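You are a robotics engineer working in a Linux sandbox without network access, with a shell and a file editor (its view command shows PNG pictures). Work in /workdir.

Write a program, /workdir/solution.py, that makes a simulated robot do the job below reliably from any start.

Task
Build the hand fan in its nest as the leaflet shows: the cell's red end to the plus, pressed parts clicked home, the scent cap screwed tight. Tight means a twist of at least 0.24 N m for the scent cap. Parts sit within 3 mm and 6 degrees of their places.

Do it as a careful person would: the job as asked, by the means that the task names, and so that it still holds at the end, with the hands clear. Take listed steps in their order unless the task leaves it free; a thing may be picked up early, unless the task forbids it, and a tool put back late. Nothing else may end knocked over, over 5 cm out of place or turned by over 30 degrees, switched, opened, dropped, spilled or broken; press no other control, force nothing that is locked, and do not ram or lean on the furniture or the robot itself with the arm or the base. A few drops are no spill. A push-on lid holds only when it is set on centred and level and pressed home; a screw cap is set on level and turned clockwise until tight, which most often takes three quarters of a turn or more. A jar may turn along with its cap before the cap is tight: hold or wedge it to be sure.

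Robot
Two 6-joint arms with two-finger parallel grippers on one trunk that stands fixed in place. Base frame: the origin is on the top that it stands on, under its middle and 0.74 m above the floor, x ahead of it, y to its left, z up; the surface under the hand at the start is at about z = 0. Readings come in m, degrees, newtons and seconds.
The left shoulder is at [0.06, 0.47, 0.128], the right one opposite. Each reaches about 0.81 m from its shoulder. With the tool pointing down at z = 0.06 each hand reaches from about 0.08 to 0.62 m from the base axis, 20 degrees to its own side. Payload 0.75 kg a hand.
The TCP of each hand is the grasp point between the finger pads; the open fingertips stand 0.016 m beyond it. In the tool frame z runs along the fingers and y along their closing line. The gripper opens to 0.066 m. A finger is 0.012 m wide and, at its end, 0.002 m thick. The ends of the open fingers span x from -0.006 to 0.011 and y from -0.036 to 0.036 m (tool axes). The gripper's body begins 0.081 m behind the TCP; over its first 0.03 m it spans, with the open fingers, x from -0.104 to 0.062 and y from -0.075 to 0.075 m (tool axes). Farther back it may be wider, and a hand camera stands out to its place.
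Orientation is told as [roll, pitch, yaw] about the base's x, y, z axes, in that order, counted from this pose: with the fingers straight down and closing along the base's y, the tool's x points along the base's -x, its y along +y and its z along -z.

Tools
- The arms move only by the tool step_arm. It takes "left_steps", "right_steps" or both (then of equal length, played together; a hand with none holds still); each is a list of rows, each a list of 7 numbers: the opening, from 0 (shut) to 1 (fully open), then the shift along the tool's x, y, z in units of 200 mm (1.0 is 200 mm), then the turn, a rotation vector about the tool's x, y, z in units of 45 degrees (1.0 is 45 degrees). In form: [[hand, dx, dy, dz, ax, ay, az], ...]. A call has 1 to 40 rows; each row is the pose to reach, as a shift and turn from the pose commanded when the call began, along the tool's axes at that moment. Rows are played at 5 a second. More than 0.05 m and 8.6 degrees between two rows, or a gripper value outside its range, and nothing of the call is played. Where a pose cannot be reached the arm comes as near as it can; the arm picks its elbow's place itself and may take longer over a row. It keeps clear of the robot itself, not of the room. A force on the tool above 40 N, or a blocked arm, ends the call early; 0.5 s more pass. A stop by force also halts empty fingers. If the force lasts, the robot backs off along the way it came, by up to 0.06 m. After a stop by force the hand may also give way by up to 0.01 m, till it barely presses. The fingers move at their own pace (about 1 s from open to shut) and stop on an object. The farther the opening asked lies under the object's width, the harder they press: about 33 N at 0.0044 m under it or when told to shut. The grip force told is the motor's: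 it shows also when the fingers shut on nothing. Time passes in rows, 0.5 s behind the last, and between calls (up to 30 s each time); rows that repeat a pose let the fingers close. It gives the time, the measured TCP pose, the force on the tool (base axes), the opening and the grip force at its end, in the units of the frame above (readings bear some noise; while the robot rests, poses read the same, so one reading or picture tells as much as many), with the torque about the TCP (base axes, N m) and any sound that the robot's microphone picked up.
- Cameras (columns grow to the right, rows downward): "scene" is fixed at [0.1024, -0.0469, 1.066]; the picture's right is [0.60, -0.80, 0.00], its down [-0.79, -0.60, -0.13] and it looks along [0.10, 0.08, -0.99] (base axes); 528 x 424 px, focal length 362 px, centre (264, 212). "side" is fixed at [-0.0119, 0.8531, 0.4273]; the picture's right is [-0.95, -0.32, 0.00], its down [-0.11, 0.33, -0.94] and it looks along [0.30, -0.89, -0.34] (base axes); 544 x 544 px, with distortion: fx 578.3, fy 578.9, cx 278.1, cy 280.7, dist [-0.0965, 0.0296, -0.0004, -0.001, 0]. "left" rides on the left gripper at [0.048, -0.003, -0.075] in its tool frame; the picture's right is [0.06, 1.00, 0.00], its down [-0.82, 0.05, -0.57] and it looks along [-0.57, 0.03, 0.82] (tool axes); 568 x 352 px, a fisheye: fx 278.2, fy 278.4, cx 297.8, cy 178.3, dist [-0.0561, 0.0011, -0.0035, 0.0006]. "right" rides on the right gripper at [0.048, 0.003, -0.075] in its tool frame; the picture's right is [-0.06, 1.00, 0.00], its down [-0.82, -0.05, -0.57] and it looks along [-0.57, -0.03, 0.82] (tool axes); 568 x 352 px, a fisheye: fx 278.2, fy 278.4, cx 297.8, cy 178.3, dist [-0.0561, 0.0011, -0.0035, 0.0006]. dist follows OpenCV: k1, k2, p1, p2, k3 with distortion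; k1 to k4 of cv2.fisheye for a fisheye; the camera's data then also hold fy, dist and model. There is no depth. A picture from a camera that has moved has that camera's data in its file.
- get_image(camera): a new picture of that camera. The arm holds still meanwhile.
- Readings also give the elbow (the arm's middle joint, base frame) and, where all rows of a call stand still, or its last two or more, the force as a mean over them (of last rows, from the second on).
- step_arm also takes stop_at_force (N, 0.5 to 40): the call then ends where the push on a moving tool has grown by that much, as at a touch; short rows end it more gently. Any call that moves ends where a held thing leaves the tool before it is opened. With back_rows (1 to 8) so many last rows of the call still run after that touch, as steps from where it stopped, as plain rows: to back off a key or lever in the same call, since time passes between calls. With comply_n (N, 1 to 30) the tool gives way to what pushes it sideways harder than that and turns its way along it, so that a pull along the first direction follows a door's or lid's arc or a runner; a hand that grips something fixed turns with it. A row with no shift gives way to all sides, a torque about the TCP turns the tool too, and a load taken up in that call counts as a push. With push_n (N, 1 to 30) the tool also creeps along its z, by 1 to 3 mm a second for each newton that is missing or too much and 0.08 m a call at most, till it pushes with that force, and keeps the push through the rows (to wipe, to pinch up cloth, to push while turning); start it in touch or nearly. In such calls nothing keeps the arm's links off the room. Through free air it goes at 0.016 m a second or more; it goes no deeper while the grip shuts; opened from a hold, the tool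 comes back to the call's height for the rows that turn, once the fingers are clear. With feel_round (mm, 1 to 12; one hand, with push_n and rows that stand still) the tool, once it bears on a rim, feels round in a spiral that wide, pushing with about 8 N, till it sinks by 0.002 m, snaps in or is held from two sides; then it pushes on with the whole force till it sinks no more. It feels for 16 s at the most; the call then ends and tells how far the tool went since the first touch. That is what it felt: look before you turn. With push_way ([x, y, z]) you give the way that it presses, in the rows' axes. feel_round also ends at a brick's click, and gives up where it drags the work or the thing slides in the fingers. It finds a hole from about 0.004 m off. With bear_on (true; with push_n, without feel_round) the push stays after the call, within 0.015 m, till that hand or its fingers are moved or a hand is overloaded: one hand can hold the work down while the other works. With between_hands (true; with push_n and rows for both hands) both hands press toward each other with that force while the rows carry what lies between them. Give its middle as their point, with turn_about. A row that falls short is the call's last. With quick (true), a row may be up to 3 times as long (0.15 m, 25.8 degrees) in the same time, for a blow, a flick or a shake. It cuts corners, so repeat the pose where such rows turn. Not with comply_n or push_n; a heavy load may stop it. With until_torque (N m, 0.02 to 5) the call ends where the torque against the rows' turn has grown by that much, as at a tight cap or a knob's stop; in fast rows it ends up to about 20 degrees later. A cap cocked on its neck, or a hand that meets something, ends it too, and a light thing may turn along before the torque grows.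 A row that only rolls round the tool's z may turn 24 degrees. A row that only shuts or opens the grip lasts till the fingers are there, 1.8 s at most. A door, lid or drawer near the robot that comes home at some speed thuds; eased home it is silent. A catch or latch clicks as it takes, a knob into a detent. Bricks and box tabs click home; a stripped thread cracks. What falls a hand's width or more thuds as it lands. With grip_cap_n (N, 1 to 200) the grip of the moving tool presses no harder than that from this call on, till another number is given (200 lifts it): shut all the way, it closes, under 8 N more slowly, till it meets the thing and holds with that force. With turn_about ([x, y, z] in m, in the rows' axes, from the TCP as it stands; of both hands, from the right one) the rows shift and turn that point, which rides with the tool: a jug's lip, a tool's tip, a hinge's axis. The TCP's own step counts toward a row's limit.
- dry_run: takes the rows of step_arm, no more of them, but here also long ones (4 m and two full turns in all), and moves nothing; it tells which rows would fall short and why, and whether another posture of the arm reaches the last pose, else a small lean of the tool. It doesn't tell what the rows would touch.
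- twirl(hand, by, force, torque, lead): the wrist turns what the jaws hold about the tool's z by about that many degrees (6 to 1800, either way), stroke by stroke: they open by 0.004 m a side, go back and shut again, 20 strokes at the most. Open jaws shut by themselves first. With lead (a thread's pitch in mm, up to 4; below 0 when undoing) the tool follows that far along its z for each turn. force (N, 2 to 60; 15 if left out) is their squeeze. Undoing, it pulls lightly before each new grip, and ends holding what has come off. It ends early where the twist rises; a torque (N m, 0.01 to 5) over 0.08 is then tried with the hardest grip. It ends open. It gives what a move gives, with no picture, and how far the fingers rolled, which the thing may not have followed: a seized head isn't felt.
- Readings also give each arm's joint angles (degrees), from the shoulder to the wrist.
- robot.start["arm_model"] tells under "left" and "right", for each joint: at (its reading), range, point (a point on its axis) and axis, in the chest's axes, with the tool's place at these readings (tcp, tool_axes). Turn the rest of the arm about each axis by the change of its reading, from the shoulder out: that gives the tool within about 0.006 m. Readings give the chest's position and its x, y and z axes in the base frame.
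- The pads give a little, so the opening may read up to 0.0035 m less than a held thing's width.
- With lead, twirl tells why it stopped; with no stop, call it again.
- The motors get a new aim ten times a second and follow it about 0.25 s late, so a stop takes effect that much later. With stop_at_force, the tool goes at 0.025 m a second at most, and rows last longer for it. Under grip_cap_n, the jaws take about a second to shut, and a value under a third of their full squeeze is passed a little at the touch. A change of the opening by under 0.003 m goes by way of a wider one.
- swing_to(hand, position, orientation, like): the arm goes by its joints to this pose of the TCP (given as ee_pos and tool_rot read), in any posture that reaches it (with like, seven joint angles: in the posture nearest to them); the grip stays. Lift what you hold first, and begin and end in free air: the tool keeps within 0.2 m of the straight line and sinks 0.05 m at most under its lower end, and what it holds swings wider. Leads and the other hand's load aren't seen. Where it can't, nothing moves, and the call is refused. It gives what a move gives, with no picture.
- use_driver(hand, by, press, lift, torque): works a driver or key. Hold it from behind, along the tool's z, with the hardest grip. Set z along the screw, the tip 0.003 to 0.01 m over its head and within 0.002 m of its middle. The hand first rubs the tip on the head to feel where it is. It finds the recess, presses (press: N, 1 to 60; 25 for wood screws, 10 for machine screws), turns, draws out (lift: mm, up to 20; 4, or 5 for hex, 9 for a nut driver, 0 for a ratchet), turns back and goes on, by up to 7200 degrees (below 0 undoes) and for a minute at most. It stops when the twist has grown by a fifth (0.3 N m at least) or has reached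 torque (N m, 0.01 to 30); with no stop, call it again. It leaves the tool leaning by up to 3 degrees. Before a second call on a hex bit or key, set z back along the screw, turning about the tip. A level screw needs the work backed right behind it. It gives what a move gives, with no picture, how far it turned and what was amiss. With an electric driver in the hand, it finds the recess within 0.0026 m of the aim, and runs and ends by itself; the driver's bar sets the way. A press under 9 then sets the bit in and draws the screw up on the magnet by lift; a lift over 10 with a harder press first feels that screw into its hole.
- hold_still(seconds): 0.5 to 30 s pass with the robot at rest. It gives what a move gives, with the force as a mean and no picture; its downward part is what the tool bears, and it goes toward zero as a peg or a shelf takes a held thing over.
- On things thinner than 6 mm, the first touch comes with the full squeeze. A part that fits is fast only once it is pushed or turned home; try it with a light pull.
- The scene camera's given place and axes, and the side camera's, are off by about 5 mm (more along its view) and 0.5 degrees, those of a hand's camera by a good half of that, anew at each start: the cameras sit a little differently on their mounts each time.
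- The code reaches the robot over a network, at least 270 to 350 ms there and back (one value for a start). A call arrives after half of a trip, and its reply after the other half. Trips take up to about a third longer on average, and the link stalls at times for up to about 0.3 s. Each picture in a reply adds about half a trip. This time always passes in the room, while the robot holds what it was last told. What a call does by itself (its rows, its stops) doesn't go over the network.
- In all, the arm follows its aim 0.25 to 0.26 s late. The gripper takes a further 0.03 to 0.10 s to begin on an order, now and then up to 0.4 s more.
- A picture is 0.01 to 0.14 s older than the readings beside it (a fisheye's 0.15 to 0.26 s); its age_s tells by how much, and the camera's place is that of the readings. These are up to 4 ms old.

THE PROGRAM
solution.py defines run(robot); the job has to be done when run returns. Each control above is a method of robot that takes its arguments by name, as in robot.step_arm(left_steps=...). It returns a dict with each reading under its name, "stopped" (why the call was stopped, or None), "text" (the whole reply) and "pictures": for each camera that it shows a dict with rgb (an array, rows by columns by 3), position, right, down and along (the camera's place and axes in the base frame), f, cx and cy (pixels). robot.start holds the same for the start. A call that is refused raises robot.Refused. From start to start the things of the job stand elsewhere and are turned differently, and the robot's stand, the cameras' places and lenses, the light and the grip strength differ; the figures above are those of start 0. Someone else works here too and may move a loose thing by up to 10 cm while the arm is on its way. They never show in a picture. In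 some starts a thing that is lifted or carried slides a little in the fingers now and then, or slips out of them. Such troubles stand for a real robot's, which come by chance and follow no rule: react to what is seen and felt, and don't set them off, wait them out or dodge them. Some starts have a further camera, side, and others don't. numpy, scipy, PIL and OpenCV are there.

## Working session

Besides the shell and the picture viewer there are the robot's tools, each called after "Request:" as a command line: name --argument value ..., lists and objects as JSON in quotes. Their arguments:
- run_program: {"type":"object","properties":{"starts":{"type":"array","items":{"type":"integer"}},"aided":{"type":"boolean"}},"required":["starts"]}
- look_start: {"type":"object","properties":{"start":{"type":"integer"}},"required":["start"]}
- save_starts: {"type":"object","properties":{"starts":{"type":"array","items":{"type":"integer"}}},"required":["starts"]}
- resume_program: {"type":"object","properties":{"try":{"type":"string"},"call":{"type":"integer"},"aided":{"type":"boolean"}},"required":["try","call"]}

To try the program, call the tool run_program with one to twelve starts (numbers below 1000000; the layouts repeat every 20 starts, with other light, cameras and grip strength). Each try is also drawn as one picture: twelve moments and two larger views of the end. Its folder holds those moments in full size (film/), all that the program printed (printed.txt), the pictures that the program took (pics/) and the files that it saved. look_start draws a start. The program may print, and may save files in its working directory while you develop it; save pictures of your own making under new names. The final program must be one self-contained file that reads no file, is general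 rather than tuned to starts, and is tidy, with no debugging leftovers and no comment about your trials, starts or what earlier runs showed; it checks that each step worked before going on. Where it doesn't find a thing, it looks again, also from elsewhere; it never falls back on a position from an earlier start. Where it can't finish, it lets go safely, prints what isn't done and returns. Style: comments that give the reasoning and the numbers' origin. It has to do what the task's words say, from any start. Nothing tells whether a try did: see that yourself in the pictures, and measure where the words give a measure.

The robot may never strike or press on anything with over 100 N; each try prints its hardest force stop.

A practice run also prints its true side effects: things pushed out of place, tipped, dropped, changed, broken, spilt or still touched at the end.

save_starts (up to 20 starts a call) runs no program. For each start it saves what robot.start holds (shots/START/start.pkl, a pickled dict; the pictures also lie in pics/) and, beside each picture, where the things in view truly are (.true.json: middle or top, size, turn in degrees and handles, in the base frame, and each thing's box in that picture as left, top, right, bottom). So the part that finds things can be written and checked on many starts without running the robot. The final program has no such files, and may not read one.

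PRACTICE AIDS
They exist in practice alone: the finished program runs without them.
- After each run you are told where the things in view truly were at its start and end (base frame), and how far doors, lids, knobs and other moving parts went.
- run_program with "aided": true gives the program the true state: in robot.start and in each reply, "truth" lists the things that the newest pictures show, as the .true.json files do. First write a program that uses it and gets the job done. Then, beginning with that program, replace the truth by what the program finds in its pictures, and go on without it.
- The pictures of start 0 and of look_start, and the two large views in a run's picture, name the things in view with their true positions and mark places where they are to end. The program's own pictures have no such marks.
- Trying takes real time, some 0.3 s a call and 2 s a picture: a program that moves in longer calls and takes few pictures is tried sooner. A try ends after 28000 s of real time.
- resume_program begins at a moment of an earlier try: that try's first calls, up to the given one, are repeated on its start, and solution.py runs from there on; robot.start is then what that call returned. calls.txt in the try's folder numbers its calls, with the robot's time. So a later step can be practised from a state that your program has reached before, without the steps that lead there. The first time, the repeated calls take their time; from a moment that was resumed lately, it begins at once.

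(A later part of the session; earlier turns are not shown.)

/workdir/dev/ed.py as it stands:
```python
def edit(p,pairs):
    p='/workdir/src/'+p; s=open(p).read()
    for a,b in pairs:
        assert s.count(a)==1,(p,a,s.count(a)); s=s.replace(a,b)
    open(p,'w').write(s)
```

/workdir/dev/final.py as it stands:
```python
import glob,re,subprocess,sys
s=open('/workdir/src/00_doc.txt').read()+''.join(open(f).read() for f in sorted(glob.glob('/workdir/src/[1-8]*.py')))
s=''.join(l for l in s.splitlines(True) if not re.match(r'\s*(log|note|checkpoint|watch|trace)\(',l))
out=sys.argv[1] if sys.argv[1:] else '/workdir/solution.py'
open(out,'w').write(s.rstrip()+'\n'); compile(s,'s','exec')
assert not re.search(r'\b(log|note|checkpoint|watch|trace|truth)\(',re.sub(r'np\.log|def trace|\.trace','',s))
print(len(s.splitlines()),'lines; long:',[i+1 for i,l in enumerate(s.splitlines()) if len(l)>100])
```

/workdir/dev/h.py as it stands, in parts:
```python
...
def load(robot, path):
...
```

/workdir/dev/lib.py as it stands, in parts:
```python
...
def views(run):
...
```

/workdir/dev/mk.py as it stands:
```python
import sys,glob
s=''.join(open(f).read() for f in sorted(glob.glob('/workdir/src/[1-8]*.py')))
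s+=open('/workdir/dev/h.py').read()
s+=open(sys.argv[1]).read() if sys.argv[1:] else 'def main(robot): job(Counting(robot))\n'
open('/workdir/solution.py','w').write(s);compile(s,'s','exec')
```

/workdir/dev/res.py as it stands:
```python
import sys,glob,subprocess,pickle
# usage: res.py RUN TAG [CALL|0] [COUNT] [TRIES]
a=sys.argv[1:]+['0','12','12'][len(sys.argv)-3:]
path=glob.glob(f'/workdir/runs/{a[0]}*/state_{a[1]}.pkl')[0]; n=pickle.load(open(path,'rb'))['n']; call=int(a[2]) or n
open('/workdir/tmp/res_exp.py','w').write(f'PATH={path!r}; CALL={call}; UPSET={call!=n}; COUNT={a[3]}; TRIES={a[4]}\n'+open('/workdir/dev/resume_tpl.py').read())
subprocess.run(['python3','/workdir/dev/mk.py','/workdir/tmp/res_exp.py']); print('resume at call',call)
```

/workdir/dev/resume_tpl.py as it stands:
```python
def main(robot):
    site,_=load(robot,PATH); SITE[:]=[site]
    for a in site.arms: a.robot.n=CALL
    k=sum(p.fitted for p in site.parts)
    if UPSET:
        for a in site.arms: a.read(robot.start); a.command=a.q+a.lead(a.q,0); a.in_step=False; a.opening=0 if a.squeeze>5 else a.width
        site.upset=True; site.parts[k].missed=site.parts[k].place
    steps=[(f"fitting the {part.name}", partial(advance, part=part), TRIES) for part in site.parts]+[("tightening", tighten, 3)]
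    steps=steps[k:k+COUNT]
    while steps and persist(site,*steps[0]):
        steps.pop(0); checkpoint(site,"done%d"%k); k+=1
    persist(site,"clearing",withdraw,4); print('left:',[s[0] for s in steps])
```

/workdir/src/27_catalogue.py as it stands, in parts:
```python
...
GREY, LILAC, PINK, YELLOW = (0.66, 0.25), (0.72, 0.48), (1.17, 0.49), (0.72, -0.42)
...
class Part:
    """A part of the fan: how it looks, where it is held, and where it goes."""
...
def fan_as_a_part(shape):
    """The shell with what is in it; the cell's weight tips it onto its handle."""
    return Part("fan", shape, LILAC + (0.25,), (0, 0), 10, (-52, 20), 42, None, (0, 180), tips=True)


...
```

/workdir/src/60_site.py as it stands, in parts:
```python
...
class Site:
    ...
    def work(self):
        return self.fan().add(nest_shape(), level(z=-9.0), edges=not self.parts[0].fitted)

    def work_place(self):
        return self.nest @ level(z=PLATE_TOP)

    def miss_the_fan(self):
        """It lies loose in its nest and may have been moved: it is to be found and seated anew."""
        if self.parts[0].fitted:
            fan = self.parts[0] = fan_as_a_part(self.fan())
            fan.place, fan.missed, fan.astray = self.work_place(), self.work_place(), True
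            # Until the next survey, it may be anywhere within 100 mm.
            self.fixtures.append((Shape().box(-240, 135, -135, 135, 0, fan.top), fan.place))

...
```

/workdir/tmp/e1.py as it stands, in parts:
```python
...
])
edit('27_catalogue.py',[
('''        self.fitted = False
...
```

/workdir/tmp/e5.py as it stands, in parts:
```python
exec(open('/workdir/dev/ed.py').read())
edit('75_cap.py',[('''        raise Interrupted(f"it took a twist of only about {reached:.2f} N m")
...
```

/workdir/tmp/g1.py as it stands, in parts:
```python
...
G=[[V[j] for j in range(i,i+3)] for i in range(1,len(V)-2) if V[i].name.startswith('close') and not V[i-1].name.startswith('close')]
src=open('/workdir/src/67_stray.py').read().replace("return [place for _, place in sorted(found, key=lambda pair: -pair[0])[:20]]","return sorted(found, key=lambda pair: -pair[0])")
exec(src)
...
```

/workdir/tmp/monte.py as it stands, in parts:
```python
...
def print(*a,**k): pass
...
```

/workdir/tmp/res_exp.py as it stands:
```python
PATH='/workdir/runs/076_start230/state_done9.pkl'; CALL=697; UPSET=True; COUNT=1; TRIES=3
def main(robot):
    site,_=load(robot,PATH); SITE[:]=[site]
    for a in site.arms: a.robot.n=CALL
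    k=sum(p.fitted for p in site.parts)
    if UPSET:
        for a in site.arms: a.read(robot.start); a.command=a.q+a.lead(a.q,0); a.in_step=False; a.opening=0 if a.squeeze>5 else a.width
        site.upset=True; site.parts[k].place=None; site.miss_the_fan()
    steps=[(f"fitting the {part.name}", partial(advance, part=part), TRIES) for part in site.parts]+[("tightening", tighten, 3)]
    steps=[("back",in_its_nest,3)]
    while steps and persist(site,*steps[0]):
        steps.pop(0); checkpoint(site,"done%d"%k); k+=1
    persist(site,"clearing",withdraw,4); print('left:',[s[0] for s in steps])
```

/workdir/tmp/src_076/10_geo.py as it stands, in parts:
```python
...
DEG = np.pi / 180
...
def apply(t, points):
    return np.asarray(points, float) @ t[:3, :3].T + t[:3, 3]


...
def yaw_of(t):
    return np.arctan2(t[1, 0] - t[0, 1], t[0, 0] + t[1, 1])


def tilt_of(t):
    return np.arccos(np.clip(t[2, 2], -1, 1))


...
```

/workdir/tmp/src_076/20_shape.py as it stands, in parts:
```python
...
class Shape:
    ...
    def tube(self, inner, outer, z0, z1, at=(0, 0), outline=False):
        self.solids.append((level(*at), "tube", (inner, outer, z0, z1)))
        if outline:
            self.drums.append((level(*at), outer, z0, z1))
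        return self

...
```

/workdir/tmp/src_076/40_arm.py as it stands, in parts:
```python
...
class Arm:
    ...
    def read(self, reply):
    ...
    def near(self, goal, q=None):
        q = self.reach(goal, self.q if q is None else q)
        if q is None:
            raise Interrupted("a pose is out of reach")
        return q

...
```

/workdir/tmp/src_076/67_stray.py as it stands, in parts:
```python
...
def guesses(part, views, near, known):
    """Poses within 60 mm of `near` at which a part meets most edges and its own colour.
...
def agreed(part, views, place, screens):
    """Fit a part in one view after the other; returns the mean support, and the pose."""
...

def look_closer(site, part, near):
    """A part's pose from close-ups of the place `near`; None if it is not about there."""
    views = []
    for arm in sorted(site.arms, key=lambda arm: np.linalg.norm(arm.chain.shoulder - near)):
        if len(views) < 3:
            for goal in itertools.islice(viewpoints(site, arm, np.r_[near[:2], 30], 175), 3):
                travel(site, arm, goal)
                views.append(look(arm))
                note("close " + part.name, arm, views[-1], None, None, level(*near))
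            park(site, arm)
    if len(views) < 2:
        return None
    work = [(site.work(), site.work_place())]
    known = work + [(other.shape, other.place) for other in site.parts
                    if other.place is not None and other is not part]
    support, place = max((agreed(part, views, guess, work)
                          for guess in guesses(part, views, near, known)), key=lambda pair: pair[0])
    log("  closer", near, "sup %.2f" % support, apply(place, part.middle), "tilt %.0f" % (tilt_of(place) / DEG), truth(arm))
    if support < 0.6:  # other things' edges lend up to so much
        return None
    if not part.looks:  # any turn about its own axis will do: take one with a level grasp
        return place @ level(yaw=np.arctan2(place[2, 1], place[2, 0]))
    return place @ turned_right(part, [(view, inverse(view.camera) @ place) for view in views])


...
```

```bash
cd /workdir; cat > tmp/fan.py <<'E'
exec(open('/workdir/dev/lib.py').read())
from multiprocessing import Pool
def one(run):
    V=views(run); I=[i for i,v in enumerate(V) if v.name=='close fan']
    st=pickle.load(open(f'/workdir/runs/{run}/state_moved.pkl','rb'))
    class R: pass
    r=R(); r.start=st['start']; site=Site(r); site.nest=st['nest']
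    for p,(pl,f,seat) in zip(site.parts,st['parts']): p.place,p.fitted=pl,f
    n=sum(p.fitted for p in site.parts)
    site.miss_the_fan(); fan=site.parts[0]; work=[(site.work(),site.work_place())]
    groups={}
    for i in I: groups.setdefault((V[i].expected[:3,3].round(3).tobytes(),sum(v.name=='survey' for v in V[:i])),[]).append(V[i])
    out=[]
    for g in list(groups.values())[:3]:
        t=time.time(); near=g[0].expected[:3,3]
        s,pl=locate(fan,g,near,work,work) if 'locate' in globals() else max((agreed(fan,g,x,work) for x in guesses(fan,g,near,work)),key=lambda p:p[0])
        out.append('%s n%d near %s sup %.2f %s yaw %.0f tilt %.0f  %.0fs'%(run,n,near[:2].round(),s,apply(pl,(-52.5,0,17)).round(),yaw_of(pl)/DEG-90,tilt_of(pl)/DEG,time.time()-t))
    return '\n'.join(out)
with Pool(os.cpu_count()) as P:
    for o in P.map(one,[os.path.basename(r) for r in sorted(glob.glob('/workdir/runs/078_*'))]): print(o)
E
cat > tmp/e.py <<'E'
exec(open('/workdir/dev/ed.py').read())
edit('27_catalogue.py',[
('''    return Part("fan", shape, LILAC + (0.25,), (0, 0), 10, (-52, 20), 42, None, (0, 180), tips=True)''',
'''    if any(kind == "lattice" for _, kind, _ in shape.solids):
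        shape.tube(0, 32, 0, 26)  # hardly an edge is to be made out under the impeller
    grip = -52, 25.5  # above the nest's posts, should it lie between them
    return Part("fan", shape, LILAC + (0.25,), (0, 0), 10, grip, 42, None, (0, 180), tips=True)''')])
edit('67_stray.py',[
('''def look_closer(site, part, near):''','''def locate(part, views, near, known, screens):
    """The best (support, pose). A long part's ends start far off, so the best are fitted anew."""
    fits = [(0, guess) for guess in guesses(part, views, near, known)]
    for count in (len(fits), 12, 6, 3):
        fits = sorted(fits + [agreed(part, views, place, screens) for _, place in fits[:count]],
                      key=lambda fit: -fit[0])
        if part.radius < 30:
            break
    return fits[0]


def look_closer(site, part, near):'''),
('''    support, place = max((agreed(part, views, guess, work)
                          for guess in guesses(part, views, near, known)), key=lambda pair: pair[0])
''','''    support, place = locate(part, views, near, known, work)
''')])
E
python3 tmp/e.py; nproc; time python3 tmp/fan.py
```

```text
2
078_start231 n6 near [247. -63.] sup 0.72 [281. -53.  30.] yaw -88 tilt 11  28s
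078_start232 n5 near [299. -60.] sup 0.74 [269. -46.  37.] yaw -117 tilt 0  26s
078_start232 n5 near [ 357. -278.] sup 0.21 [ 346. -297.    0.] yaw 19 tilt 30  26s
078_start232 n5 near [ 357. -276.] sup 0.22 [ 346. -303.   15.] yaw 18 tilt 50  26s
078_start234 n3 near [342.  44.] sup 0.23 [356.  81.   6.] yaw -150 tilt 34  18s
078_start234 n3 near [313. 126.] sup 0.93 [325. 123.  19.] yaw -83 tilt 11  19s
078_start235 n11 near [296. -62.] sup 0.70 [324. -60.  34.] yaw -79 tilt 4  34s
078_start236 n5 near [ 401. -112.] sup 0.64 [ 341. -113.   34.] yaw -75 tilt 17  26s
078_start236 n5 near [ 324. -173.] sup 0.25 [ 329. -138.   44.] yaw -107 tilt 52  26s
078_start236 n5 near [ 433. -388.] sup 0.22 [ 472. -387.   14.] yaw -263 tilt 47  26s
078_start237 n7 near [353. -60.] sup 0.79 [292. -60.  29.] yaw -92 tilt 6  25s
078_start237 n7 near [291. -60.] sup 0.78 [292. -60.  29.] yaw -92 tilt 6  27s
078_start237 n7 near [292. -60.] sup 0.79 [292. -60.  29.] yaw -92 tilt 6  28s
078_start238 n10 near [ 286. -112.] sup 0.71 [ 306. -118.   36.] yaw -66 tilt 0  35s
078_start239 n2 near [297.  94.] sup 0.89 [344.  55.  37.] yaw -68 tilt 0  18s
078_start240 n10 near [396. -10.] sup 0.68 [406.  18.  37.] yaw -100 tilt 0  33s
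078_start241 n6 near [350.  43.] sup 0.18 [369.  86.  15.] yaw -148 tilt 14  29s
078_start241 n6 near [ 287. -451.] sup 0.20 [ 326. -493.   56.] yaw 64 tilt 48  23s
078_start241 n6 near [336. 142.] sup 0.74 [325. 137.  17.] yaw -103 tilt 11  24s
078_start242 n9 near [344.  43.] sup 0.59 [302.  -7.  31.] yaw -23 tilt 6  28s
078_start242 n9 near [248.  19.] sup 0.72 [269.  43.  29.] yaw -92 tilt 5  27s
078_start242 n9 near [269.  43.] sup 0.66 [269.  44.  29.] yaw -93 tilt 5  24s
078_start243 n8 near [400. -59.] sup 0.29 [417. -21.  34.] yaw -55 tilt 24  20s
078_start243 n8 near [408.  15.] sup 0.81 [406.   7.  22.] yaw -90 tilt 25  21s
real	5m54.005s
user	10m14.230s
sys	0m4.045s
```

```bash
cd /workdir; grep -B3 -m2 "did not close" runs/078_start237/notes.txt runs/078_start242/notes.txt | grep miss; grep -B22 -A22 "get to the cap" runs/078_start238/notes.txt | cut -c1-150; head -12 runs/078_start242/notes.txt | cut -c1-150; grep -A8 "## short cell right True" runs/078_start236/notes.txt | cut -c1-130 | head -30
```

```text
runs/078_start237/notes.txt-  miss [-1.05 -0.42 -1.52] width 56.099999999999994 22.8
runs/078_start237/notes.txt-  miss [-0.2   0.25  0.8 ] width 56.099999999999994 23.3
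runs/078_start242/notes.txt-  miss [0.57 0.29 1.74] width 56.300000000000004 23.2
runs/078_start242/notes.txt-  miss [-0.89  0.21 -1.17] width 55.800000000000004 23.0
    turn 7 0 0.13 0.10 [-1.2  -0.13 -0.86] 28.7 []
    turn 8 -15 0.14 0.10 [-1.09 -0.01 -0.86] 28.7 []
    turn 9 -30 0.09 0.10 [-1.38  0.19 -0.74] 28.7 []
    turn 10 -45 0.15 0.10 [-1.52  0.04 -0.71] 28.7 []
    turn 11 -60 0.11 0.10 [-1.43 -0.11 -1.02] 28.7 []
  miss [ 0.91 -0.26  0.29] width 28.9 25.1
    turn 12 45 0.15 0.12 [-0.79 -0.03 -0.62] 28.9 []
    turn 13 30 0.12 0.12 [-0.8  -0.02 -0.7 ] 28.9 []
    turn 14 15 0.11 0.12 [-0.55  0.14 -0.69] 28.9 []
    turn 15 0 0.08 0.12 [-0.46  0.23 -0.79] 28.9 []
    turn 16 -15 0.15 0.12 [-0.25  0.05 -0.7 ] 28.9 []
    turn 17 -30 0.14 0.12 [-0.39  0.36 -0.79] 28.9 []
    turn 18 -45 0.10 0.12 [-0.34  0.   -0.71] 28.9 []
    turn 19 -60 0.10 0.12 [-0.07 -0.07 -0.83] 28.9 []
      ~ 874 None [-2.49  1.03 -2.  ] [1.2 2.7 2.1] [0.   0.04 0.12 0.14 0.03 0.24]
      ~ 875 None [-1.56  1.8   1.43] [ 0.6  1.6 -4.1] [0.   0.04 0.14 0.13 0.07 0.2 ]
      ~ 876 None [-1.68  1.74  2.1 ] [-0.4  0.3 -3.8] [0.   0.04 0.05 0.1  0.11 0.14]
      ~ 877 None [-2.08  0.23  2.69] [0.5 1.  2.9] [ 0.    0.04  0.05  0.1  -0.    0.04]
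      ~ 878 None [-0.69  2.18  2.31] [-5.1 -8.6 -1.4] [ 0.    0.04  0.06  0.11  0.1  -0.05]
      ~ 879 None [-0.48  3.01  2.17] [1.3 2.  2.5] [ 0.    0.04  0.06  0.11  0.1  -0.05]
      ~ 880 None [-0.49  2.78  1.99] [-0.7 -0.8  2.5] [ 0.    0.04  0.06  0.11  0.1  -0.05]
      ~ 881 None [-1.06  1.63  2.06] [ 0.8  1.6 -2.1] [ 0.    0.04  0.06  0.11  0.1  -0.05]
!! fitting the scent cap the hand does not get to the cap   None
== checkpoint done10 call 884
## tighten right [270. -90.]
  v144 r work sup 0.59 n 777 [-0.67  0.15  0.45  0.06 -0.11 -0.32]
  v145 l work sup 0.58 n 497 [-0.83  0.3   1.16 -0.06  0.1  -0.11]
  helper [ 1.83 -0.25  0.33] [-1.   0.5 22.4]
  miss [-0.3  -0.11 -0.03] width 29.2 24.6
  stroke 0.02 0.05 [] 
  miss [-0.23  0.52 -0.07] width 28.9 24.7
  stroke 0.03 0.05 [] 
  miss [-0.02  0.33  0.29] width 28.9 24.9
  stroke 0.05 0.05 [] 
  miss [ 0.06  0.04 -1.39] width 29.0 25.5
  stroke 0.06 0.05 [] 
  miss [ 0.29 -0.53 -0.03] width 28.8 25.1
  stroke 0.04 0.05 [] 
  miss [0.11 0.04 0.76] width 28.8 25.2
  stroke 0.02 0.05 [] 
  miss [0.06 0.06 0.41] width 29.0 25.6
  stroke 0.05 0.05 [] 
  miss [0.16 0.09 0.03] width 28.7 25.4
  stroke 0.04 0.05 [] 
  miss [0.01 0.44 0.49] width 29.1 24.8
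      nest [387.5  30. ] 0.9233333333333333 300
!! finding the nest the arm did not get where it was sent   None
      nest [390.  30.] 0.8872180451127819 266
  v32 l nest sup 0.90 n 318 [-21.09 -10.58  -0.37  -2.81   2.32   4.94]
  v33 l nest sup 0.92 n 251 [-0.29  0.36  0.22 -0.9  -0.19  0.84]
  v34 l nest sup 0.85 n 356 [-0.33 -0.47 -0.12 -0.28  0.18 -0.19]
  v35 l nest sup 0.90 n 311 [ 0.29  0.12  0.07 -0.02 -0.    0.02]
  zero [-0.   -0.2   0.68 -3.83  0.34 -1.1 ] [404.87  50.31]
  v36 r nest sup 0.82 n 282 [ 0.02 -9.16 -2.19  0.74 -1.41 -4.3 ]
  v37 r nest sup 0.84 n 373 [-3.18 -0.76  1.33  0.63 -1.36 -0.06]
  v38 r nest sup 0.82 n 261 [-0.69  3.11  1.89 -0.24  0.04  0.14]
  v39 r nest sup 0.75 n 269 [-0.25  0.63 -0.22  0.57 -0.66 -0.29]
## short cell right True lean 0 [ 347.55 -111.22   34.  ]
  v77 r short cell sup 0.88 n 165 [-0.92  0.02  0.65 -0.   -0.39 -0.2 ]
      mark short cell [ 1.35 -0.01]
  v78 r short cell sup 0.85 n 165 [ 0.15  0.31 -0.78 -0.    0.3   0.04]
  miss [-0.41  0.51  0.49] width 16.6 22.7
  v79 r short cell held sup 0.84 n 128 [-0.02 -0.01  0.17  0.    0.7   0.02]
  v80 r short cell held sup 0.93 n 128 [-0.23 -0.03  0.21  0.01  0.8  -0.2 ]
  v81 r short cell held sup 0.38 n 128 [-0.17  0.27 -3.14 -0.08 -0.01  0.95]
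  v82 r short cell held sup 0.26 n 128 [-0.54  0.75 -3.03 -0.24  0.51 -0.06]
--
## short cell right True lean 0 [ 347.55 -111.22   34.  ]
  v99 r short cell sup 0.85 n 165 [-2.48 -2.8   0.44  0.   -0.02  0.57]
      mark short cell [ 1.29 -0.02]
  v100 r short cell sup 0.85 n 165 [ 0.01 -0.12 -0.3   0.   -0.05 -0.01]
  miss [0.38 0.6  0.69] width 16.400000000000002 22.8
  v101 r short cell held sup 0.89 n 126 [ 0.1  -0.05  0.06  0.02  1.04 -0.11]
  v102 r short cell held sup 0.94 n 126 [-0.17 -0.01  0.12  0.    0.43 -0.12]
  v103 r short cell held sup 0.46 n 127 [-0.9  -0.02 -4.71  0.01  0.37 -0.39]
  v104 r short cell held sup 0.35 n 126 [ 0.1   0.18 -7.36 -0.06  0.17 -0.13]
--
## short cell right True lean 0 [ 347.55 -111.22   34.  ]
  v121 r short cell sup 0.86 n 165 [-2.6  -2.49  0.04  0.01  0.04  0.33]
      mark short cell [ 1.3  -0.04]
  v122 r short cell sup 0.88 n 165 [ 0.13  0.14  0.46  0.    0.36 -0.16]
  miss [ 0.41 -0.22  0.75] width 16.5 22.9
  v123 r short cell held sup 0.84 n 125 [ 0.02 -0.05 -0.33  0.03  0.59  0.41]
  v124 r short cell held sup 0.97 n 128 [-0.08 -0.03  0.04  0.01  0.57 -0.25]
  v125 r short cell held sup 0.86 n 129 [ 0.12  0.01 -0.26 -0.   -0.06  0.16]
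  v126 r work sup 0.23 n 452 [ 0.77 -1.2  -0.35  0.3  -0.07 -0.61]
```

```bash
cd /workdir; python3 dev/res.py 078_start237 moved 0 1 3; sed -i 's/^    steps=steps\[k:k+COUNT\]/    site.miss_the_fan(); site.upset=True; steps=[("back",in_its_nest,4)]/' tmp/res_exp.py; python3 dev/mk.py tmp/res_exp.py; grep -n "checkpoint moved\|~ " runs/078_start237/notes.txt | head -5; python3 - <<'E'
import pickle
V=pickle.load(open('/workdir/runs/078_start237/views.pkl','rb'))
i=[k for k,v in enumerate(V) if v['name']=='close fan'][0]
print([(v['name'],v['call']) for v in V[i-18:i+1]])
E
```

```text
resume at call 539
230:== checkpoint moved call 539
238:      ~ 558 None [ 0.47  1.62 -2.11] [-0.9 -0.6 -4.4] [-0.14  0.09  0.39  0.18 -0.48  0.17]
265:      ~ 662 None [-0.68 -0.54  0.04] [ 0.  0. -5.] [0.19 0.13 0.06 0.16 0.02 0.14]
283:      ~ 772 None [0.84 0.33 1.13] [-0.2 -0.5 -4. ] [ 0.    0.12 -0.11  0.11  0.01  0.16]
300:      ~ 851 None [ 0.29 -0.88 -0.71] [-4.6 -8.   0. ] [-0.04  0.13  0.    0.17 -0.09  0.2 ]
[('speed wheel held', 670), ('work', 670), ('survey', 697), ('survey', 700), ('survey', 703), ('survey', 706), ('survey', 709), ('survey', 712), ('survey', 715), ('survey', 718), ('survey', 722), ('survey', 725), ('survey', 728), ('survey', 731), ('survey', 734), ('survey', 737), ('survey', 740), ('survey', 743), ('close fan', 747)]
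```

```bash
cd /workdir; python3 dev/res.py 078_start237 moved 697 1 3; sed -i 's/^    steps=steps\[k:k+COUNT\]/    site.miss_the_fan(); site.upset=True; steps=[("back",in_its_nest,4)]/' tmp/res_exp.py; python3 dev/mk.py tmp/res_exp.py
```

```text
resume at call 697
```

Request:
resume_program --try "078_start237" --call 697

```text
start 237: the program ran to its end; ended at 1060 s after 100 calls; force stops 0; side effects: none; picture: runs/079_start237/film.png
truly, at the start (base frame, m): front shell middle [0.308, 0.052, 0.017], turned -93.0 degrees; power key middle [0.261, 0.153, 0.006], turned -51.0 degrees; speed board middle [0.178, 0.093, 0.014], turned -43.0 degrees; scent pad middle [0.263, -0.377, 0.005], turned 125.0 degrees; motor middle [0.46, 0.172, 0.014], turned 29.0 degrees; five-blade impeller middle [0.318, 0.227, 0.008], turned 97.0 degrees; short cell middle [0.298, -0.247, 0.009], turned -123.0 degrees; handle cover middle [0.417, -0.156, 0.01], turned -79.0 degrees; speed wheel middle [0.199, -0.083, 0.006], turned 9.0 degrees; back grille middle [0.088, -0.189, 0.015], turned 7.0 degrees; scent cap middle [0.221, -0.249, 0.007], turned -30.0 degrees; short cell rest middle [0.32, -0.175, 0.004], turned 0.0 degrees; hand fan leaflet middle [0.589, -0.06, 0.133], turned -90.0 degrees; three-blade propeller middle [0.384, -0.469, 0.01], turned -70.0 degrees; speed knob middle [0.28, -0.5, 0.007], turned -90.0 degrees; battery lid middle [0.275, -0.585, 0.009], turned -88.0 degrees
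truly, at the end (base frame, m): front shell middle [0.347, -0.059, 0.027], turned -90.0 degrees; power key middle [0.344, -0.06, 0.028], turned -123.0 degrees; speed board middle [0.343, -0.059, 0.049], turned -90.0 degrees; scent pad middle [0.263, -0.377, 0.005], turned 125.0 degrees; motor middle [0.4, -0.059, 0.03], turned -71.0 degrees; five-blade impeller middle [0.399, -0.06, 0.042], turned -30.0 degrees; short cell middle [0.294, -0.06, 0.038], turned -90.0 degrees; handle cover middle [0.311, -0.06, 0.045], turned -90.0 degrees; speed wheel middle [0.224, -0.299, 0.006], turned -97.0 degrees; back grille middle [0.088, -0.189, 0.015], turned 7.0 degrees; scent cap middle [0.221, -0.249, 0.007], turned -30.0 degrees; speed knob middle [0.28, -0.5, 0.007], turned -90.0 degrees; three-blade propeller middle [0.384, -0.469, 0.01], turned -70.0 degrees; battery lid middle [0.275, -0.585, 0.009], turned -88.0 degrees; long cell middle [0.255, -0.695, 0.013], turned -90.0 degrees; long cell middle [0.295, -0.695, 0.013], turned -90.0 degrees
left: []
```

```bash
cd /workdir; cut -c1-150 runs/079_start237/notes.txt | grep -v "merit\|found"; python3 dev/final.py tmp/final_079.py; cat src/00_doc.txt
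```

```text
  closer [352.85 -59.62  35.55] sup 0.84 [291.13 -60.3   37.98] tilt 6 
  plan 0.6826209028764558 0.013204693582467548
## fan right True lean 0 [405.3  -59.66  15.  ]
  v19 r fan sup 0.83 n 382 [-0.9  -0.15 -0.87 -0.37  0.35 -0.18]
  v20 r fan sup 0.80 n 376 [ 0.2  -0.22  0.1   0.09 -0.04 -0.04]
  miss [0.62 0.06 0.79] width 41.4 23.1
  v21 r fan held sup 0.73 n 299 [ 0.47 -0.17 -0.17 -0.04  0.29 -0.06]
  v22 r fan held sup 0.74 n 297 [ 0.07 -0.05 -0.03 -0.07 -0.03  0.02]
  v23 r work sup 0.88 n 73 [ 1.26  1.19 -0.04 -0.01  0.12 -0.08]
  peck (0, 0) [ 0.25  0.03 12.28]
    F 0 [ 0.47  0.18 12.34] [ 4.2  5.7 -1.3] []
    F 2 [ 1.48 -0.19 11.51] [ 5.8  6.4 -0.5] []
    F 2 [-1.64 -1.71  4.3 ] [-1.8 -3.   1.3] []
    press 2 [-2.21 -1.36  1.09] [2.7 0.6 5.7] []
    press 2 [-2.21 -1.36  1.09] [-2.1 -4.7  6.6] []
    press 4 [-1.84 -0.87  1.09] [ 1.3  1.  10.8] []
  v24 r work sup 0.91 n 86 [-0.6   0.07  0.35  0.16 -0.1   0.01]
  v25 r seated sup 0.78 n 366 [-0.41  0.7   0.61 -0.54  0.33  0.24]
== checkpoint done7 call 796
cpu 30.757218761
2378 lines; long: []
"""Builds the hand fan in its nest, in the leaflet's order.

The hand cameras map the bench, and each part is measured by fitting a model of its edges to the
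pictures. The motors' readings are some millimetres and degrees off, but a part in the fingers and
its seat are seen by the same camera in nearly the same posture, so that error cancels. Every step
is checked by sight, by the fingers' width or by the click; a step that fails is taken up again
after a fresh look at the bench.

Lengths are in mm, angles in radians, forces in N and twists in N m unless said otherwise.
"""
```

```bash
cd /workdir; python3 dev/final.py; cmp solution.py tmp/final_079.py; grep -n "log(\|note(\|checkpoint\|truth\|watch(\|pickle\|open(" solution.py; python3 -m pyflakes solution.py 2>&1 | head
```

```text
2378 lines; long: []
537:        logs = np.log(self.image + 12)
python3.13: No module named pyflakes
```

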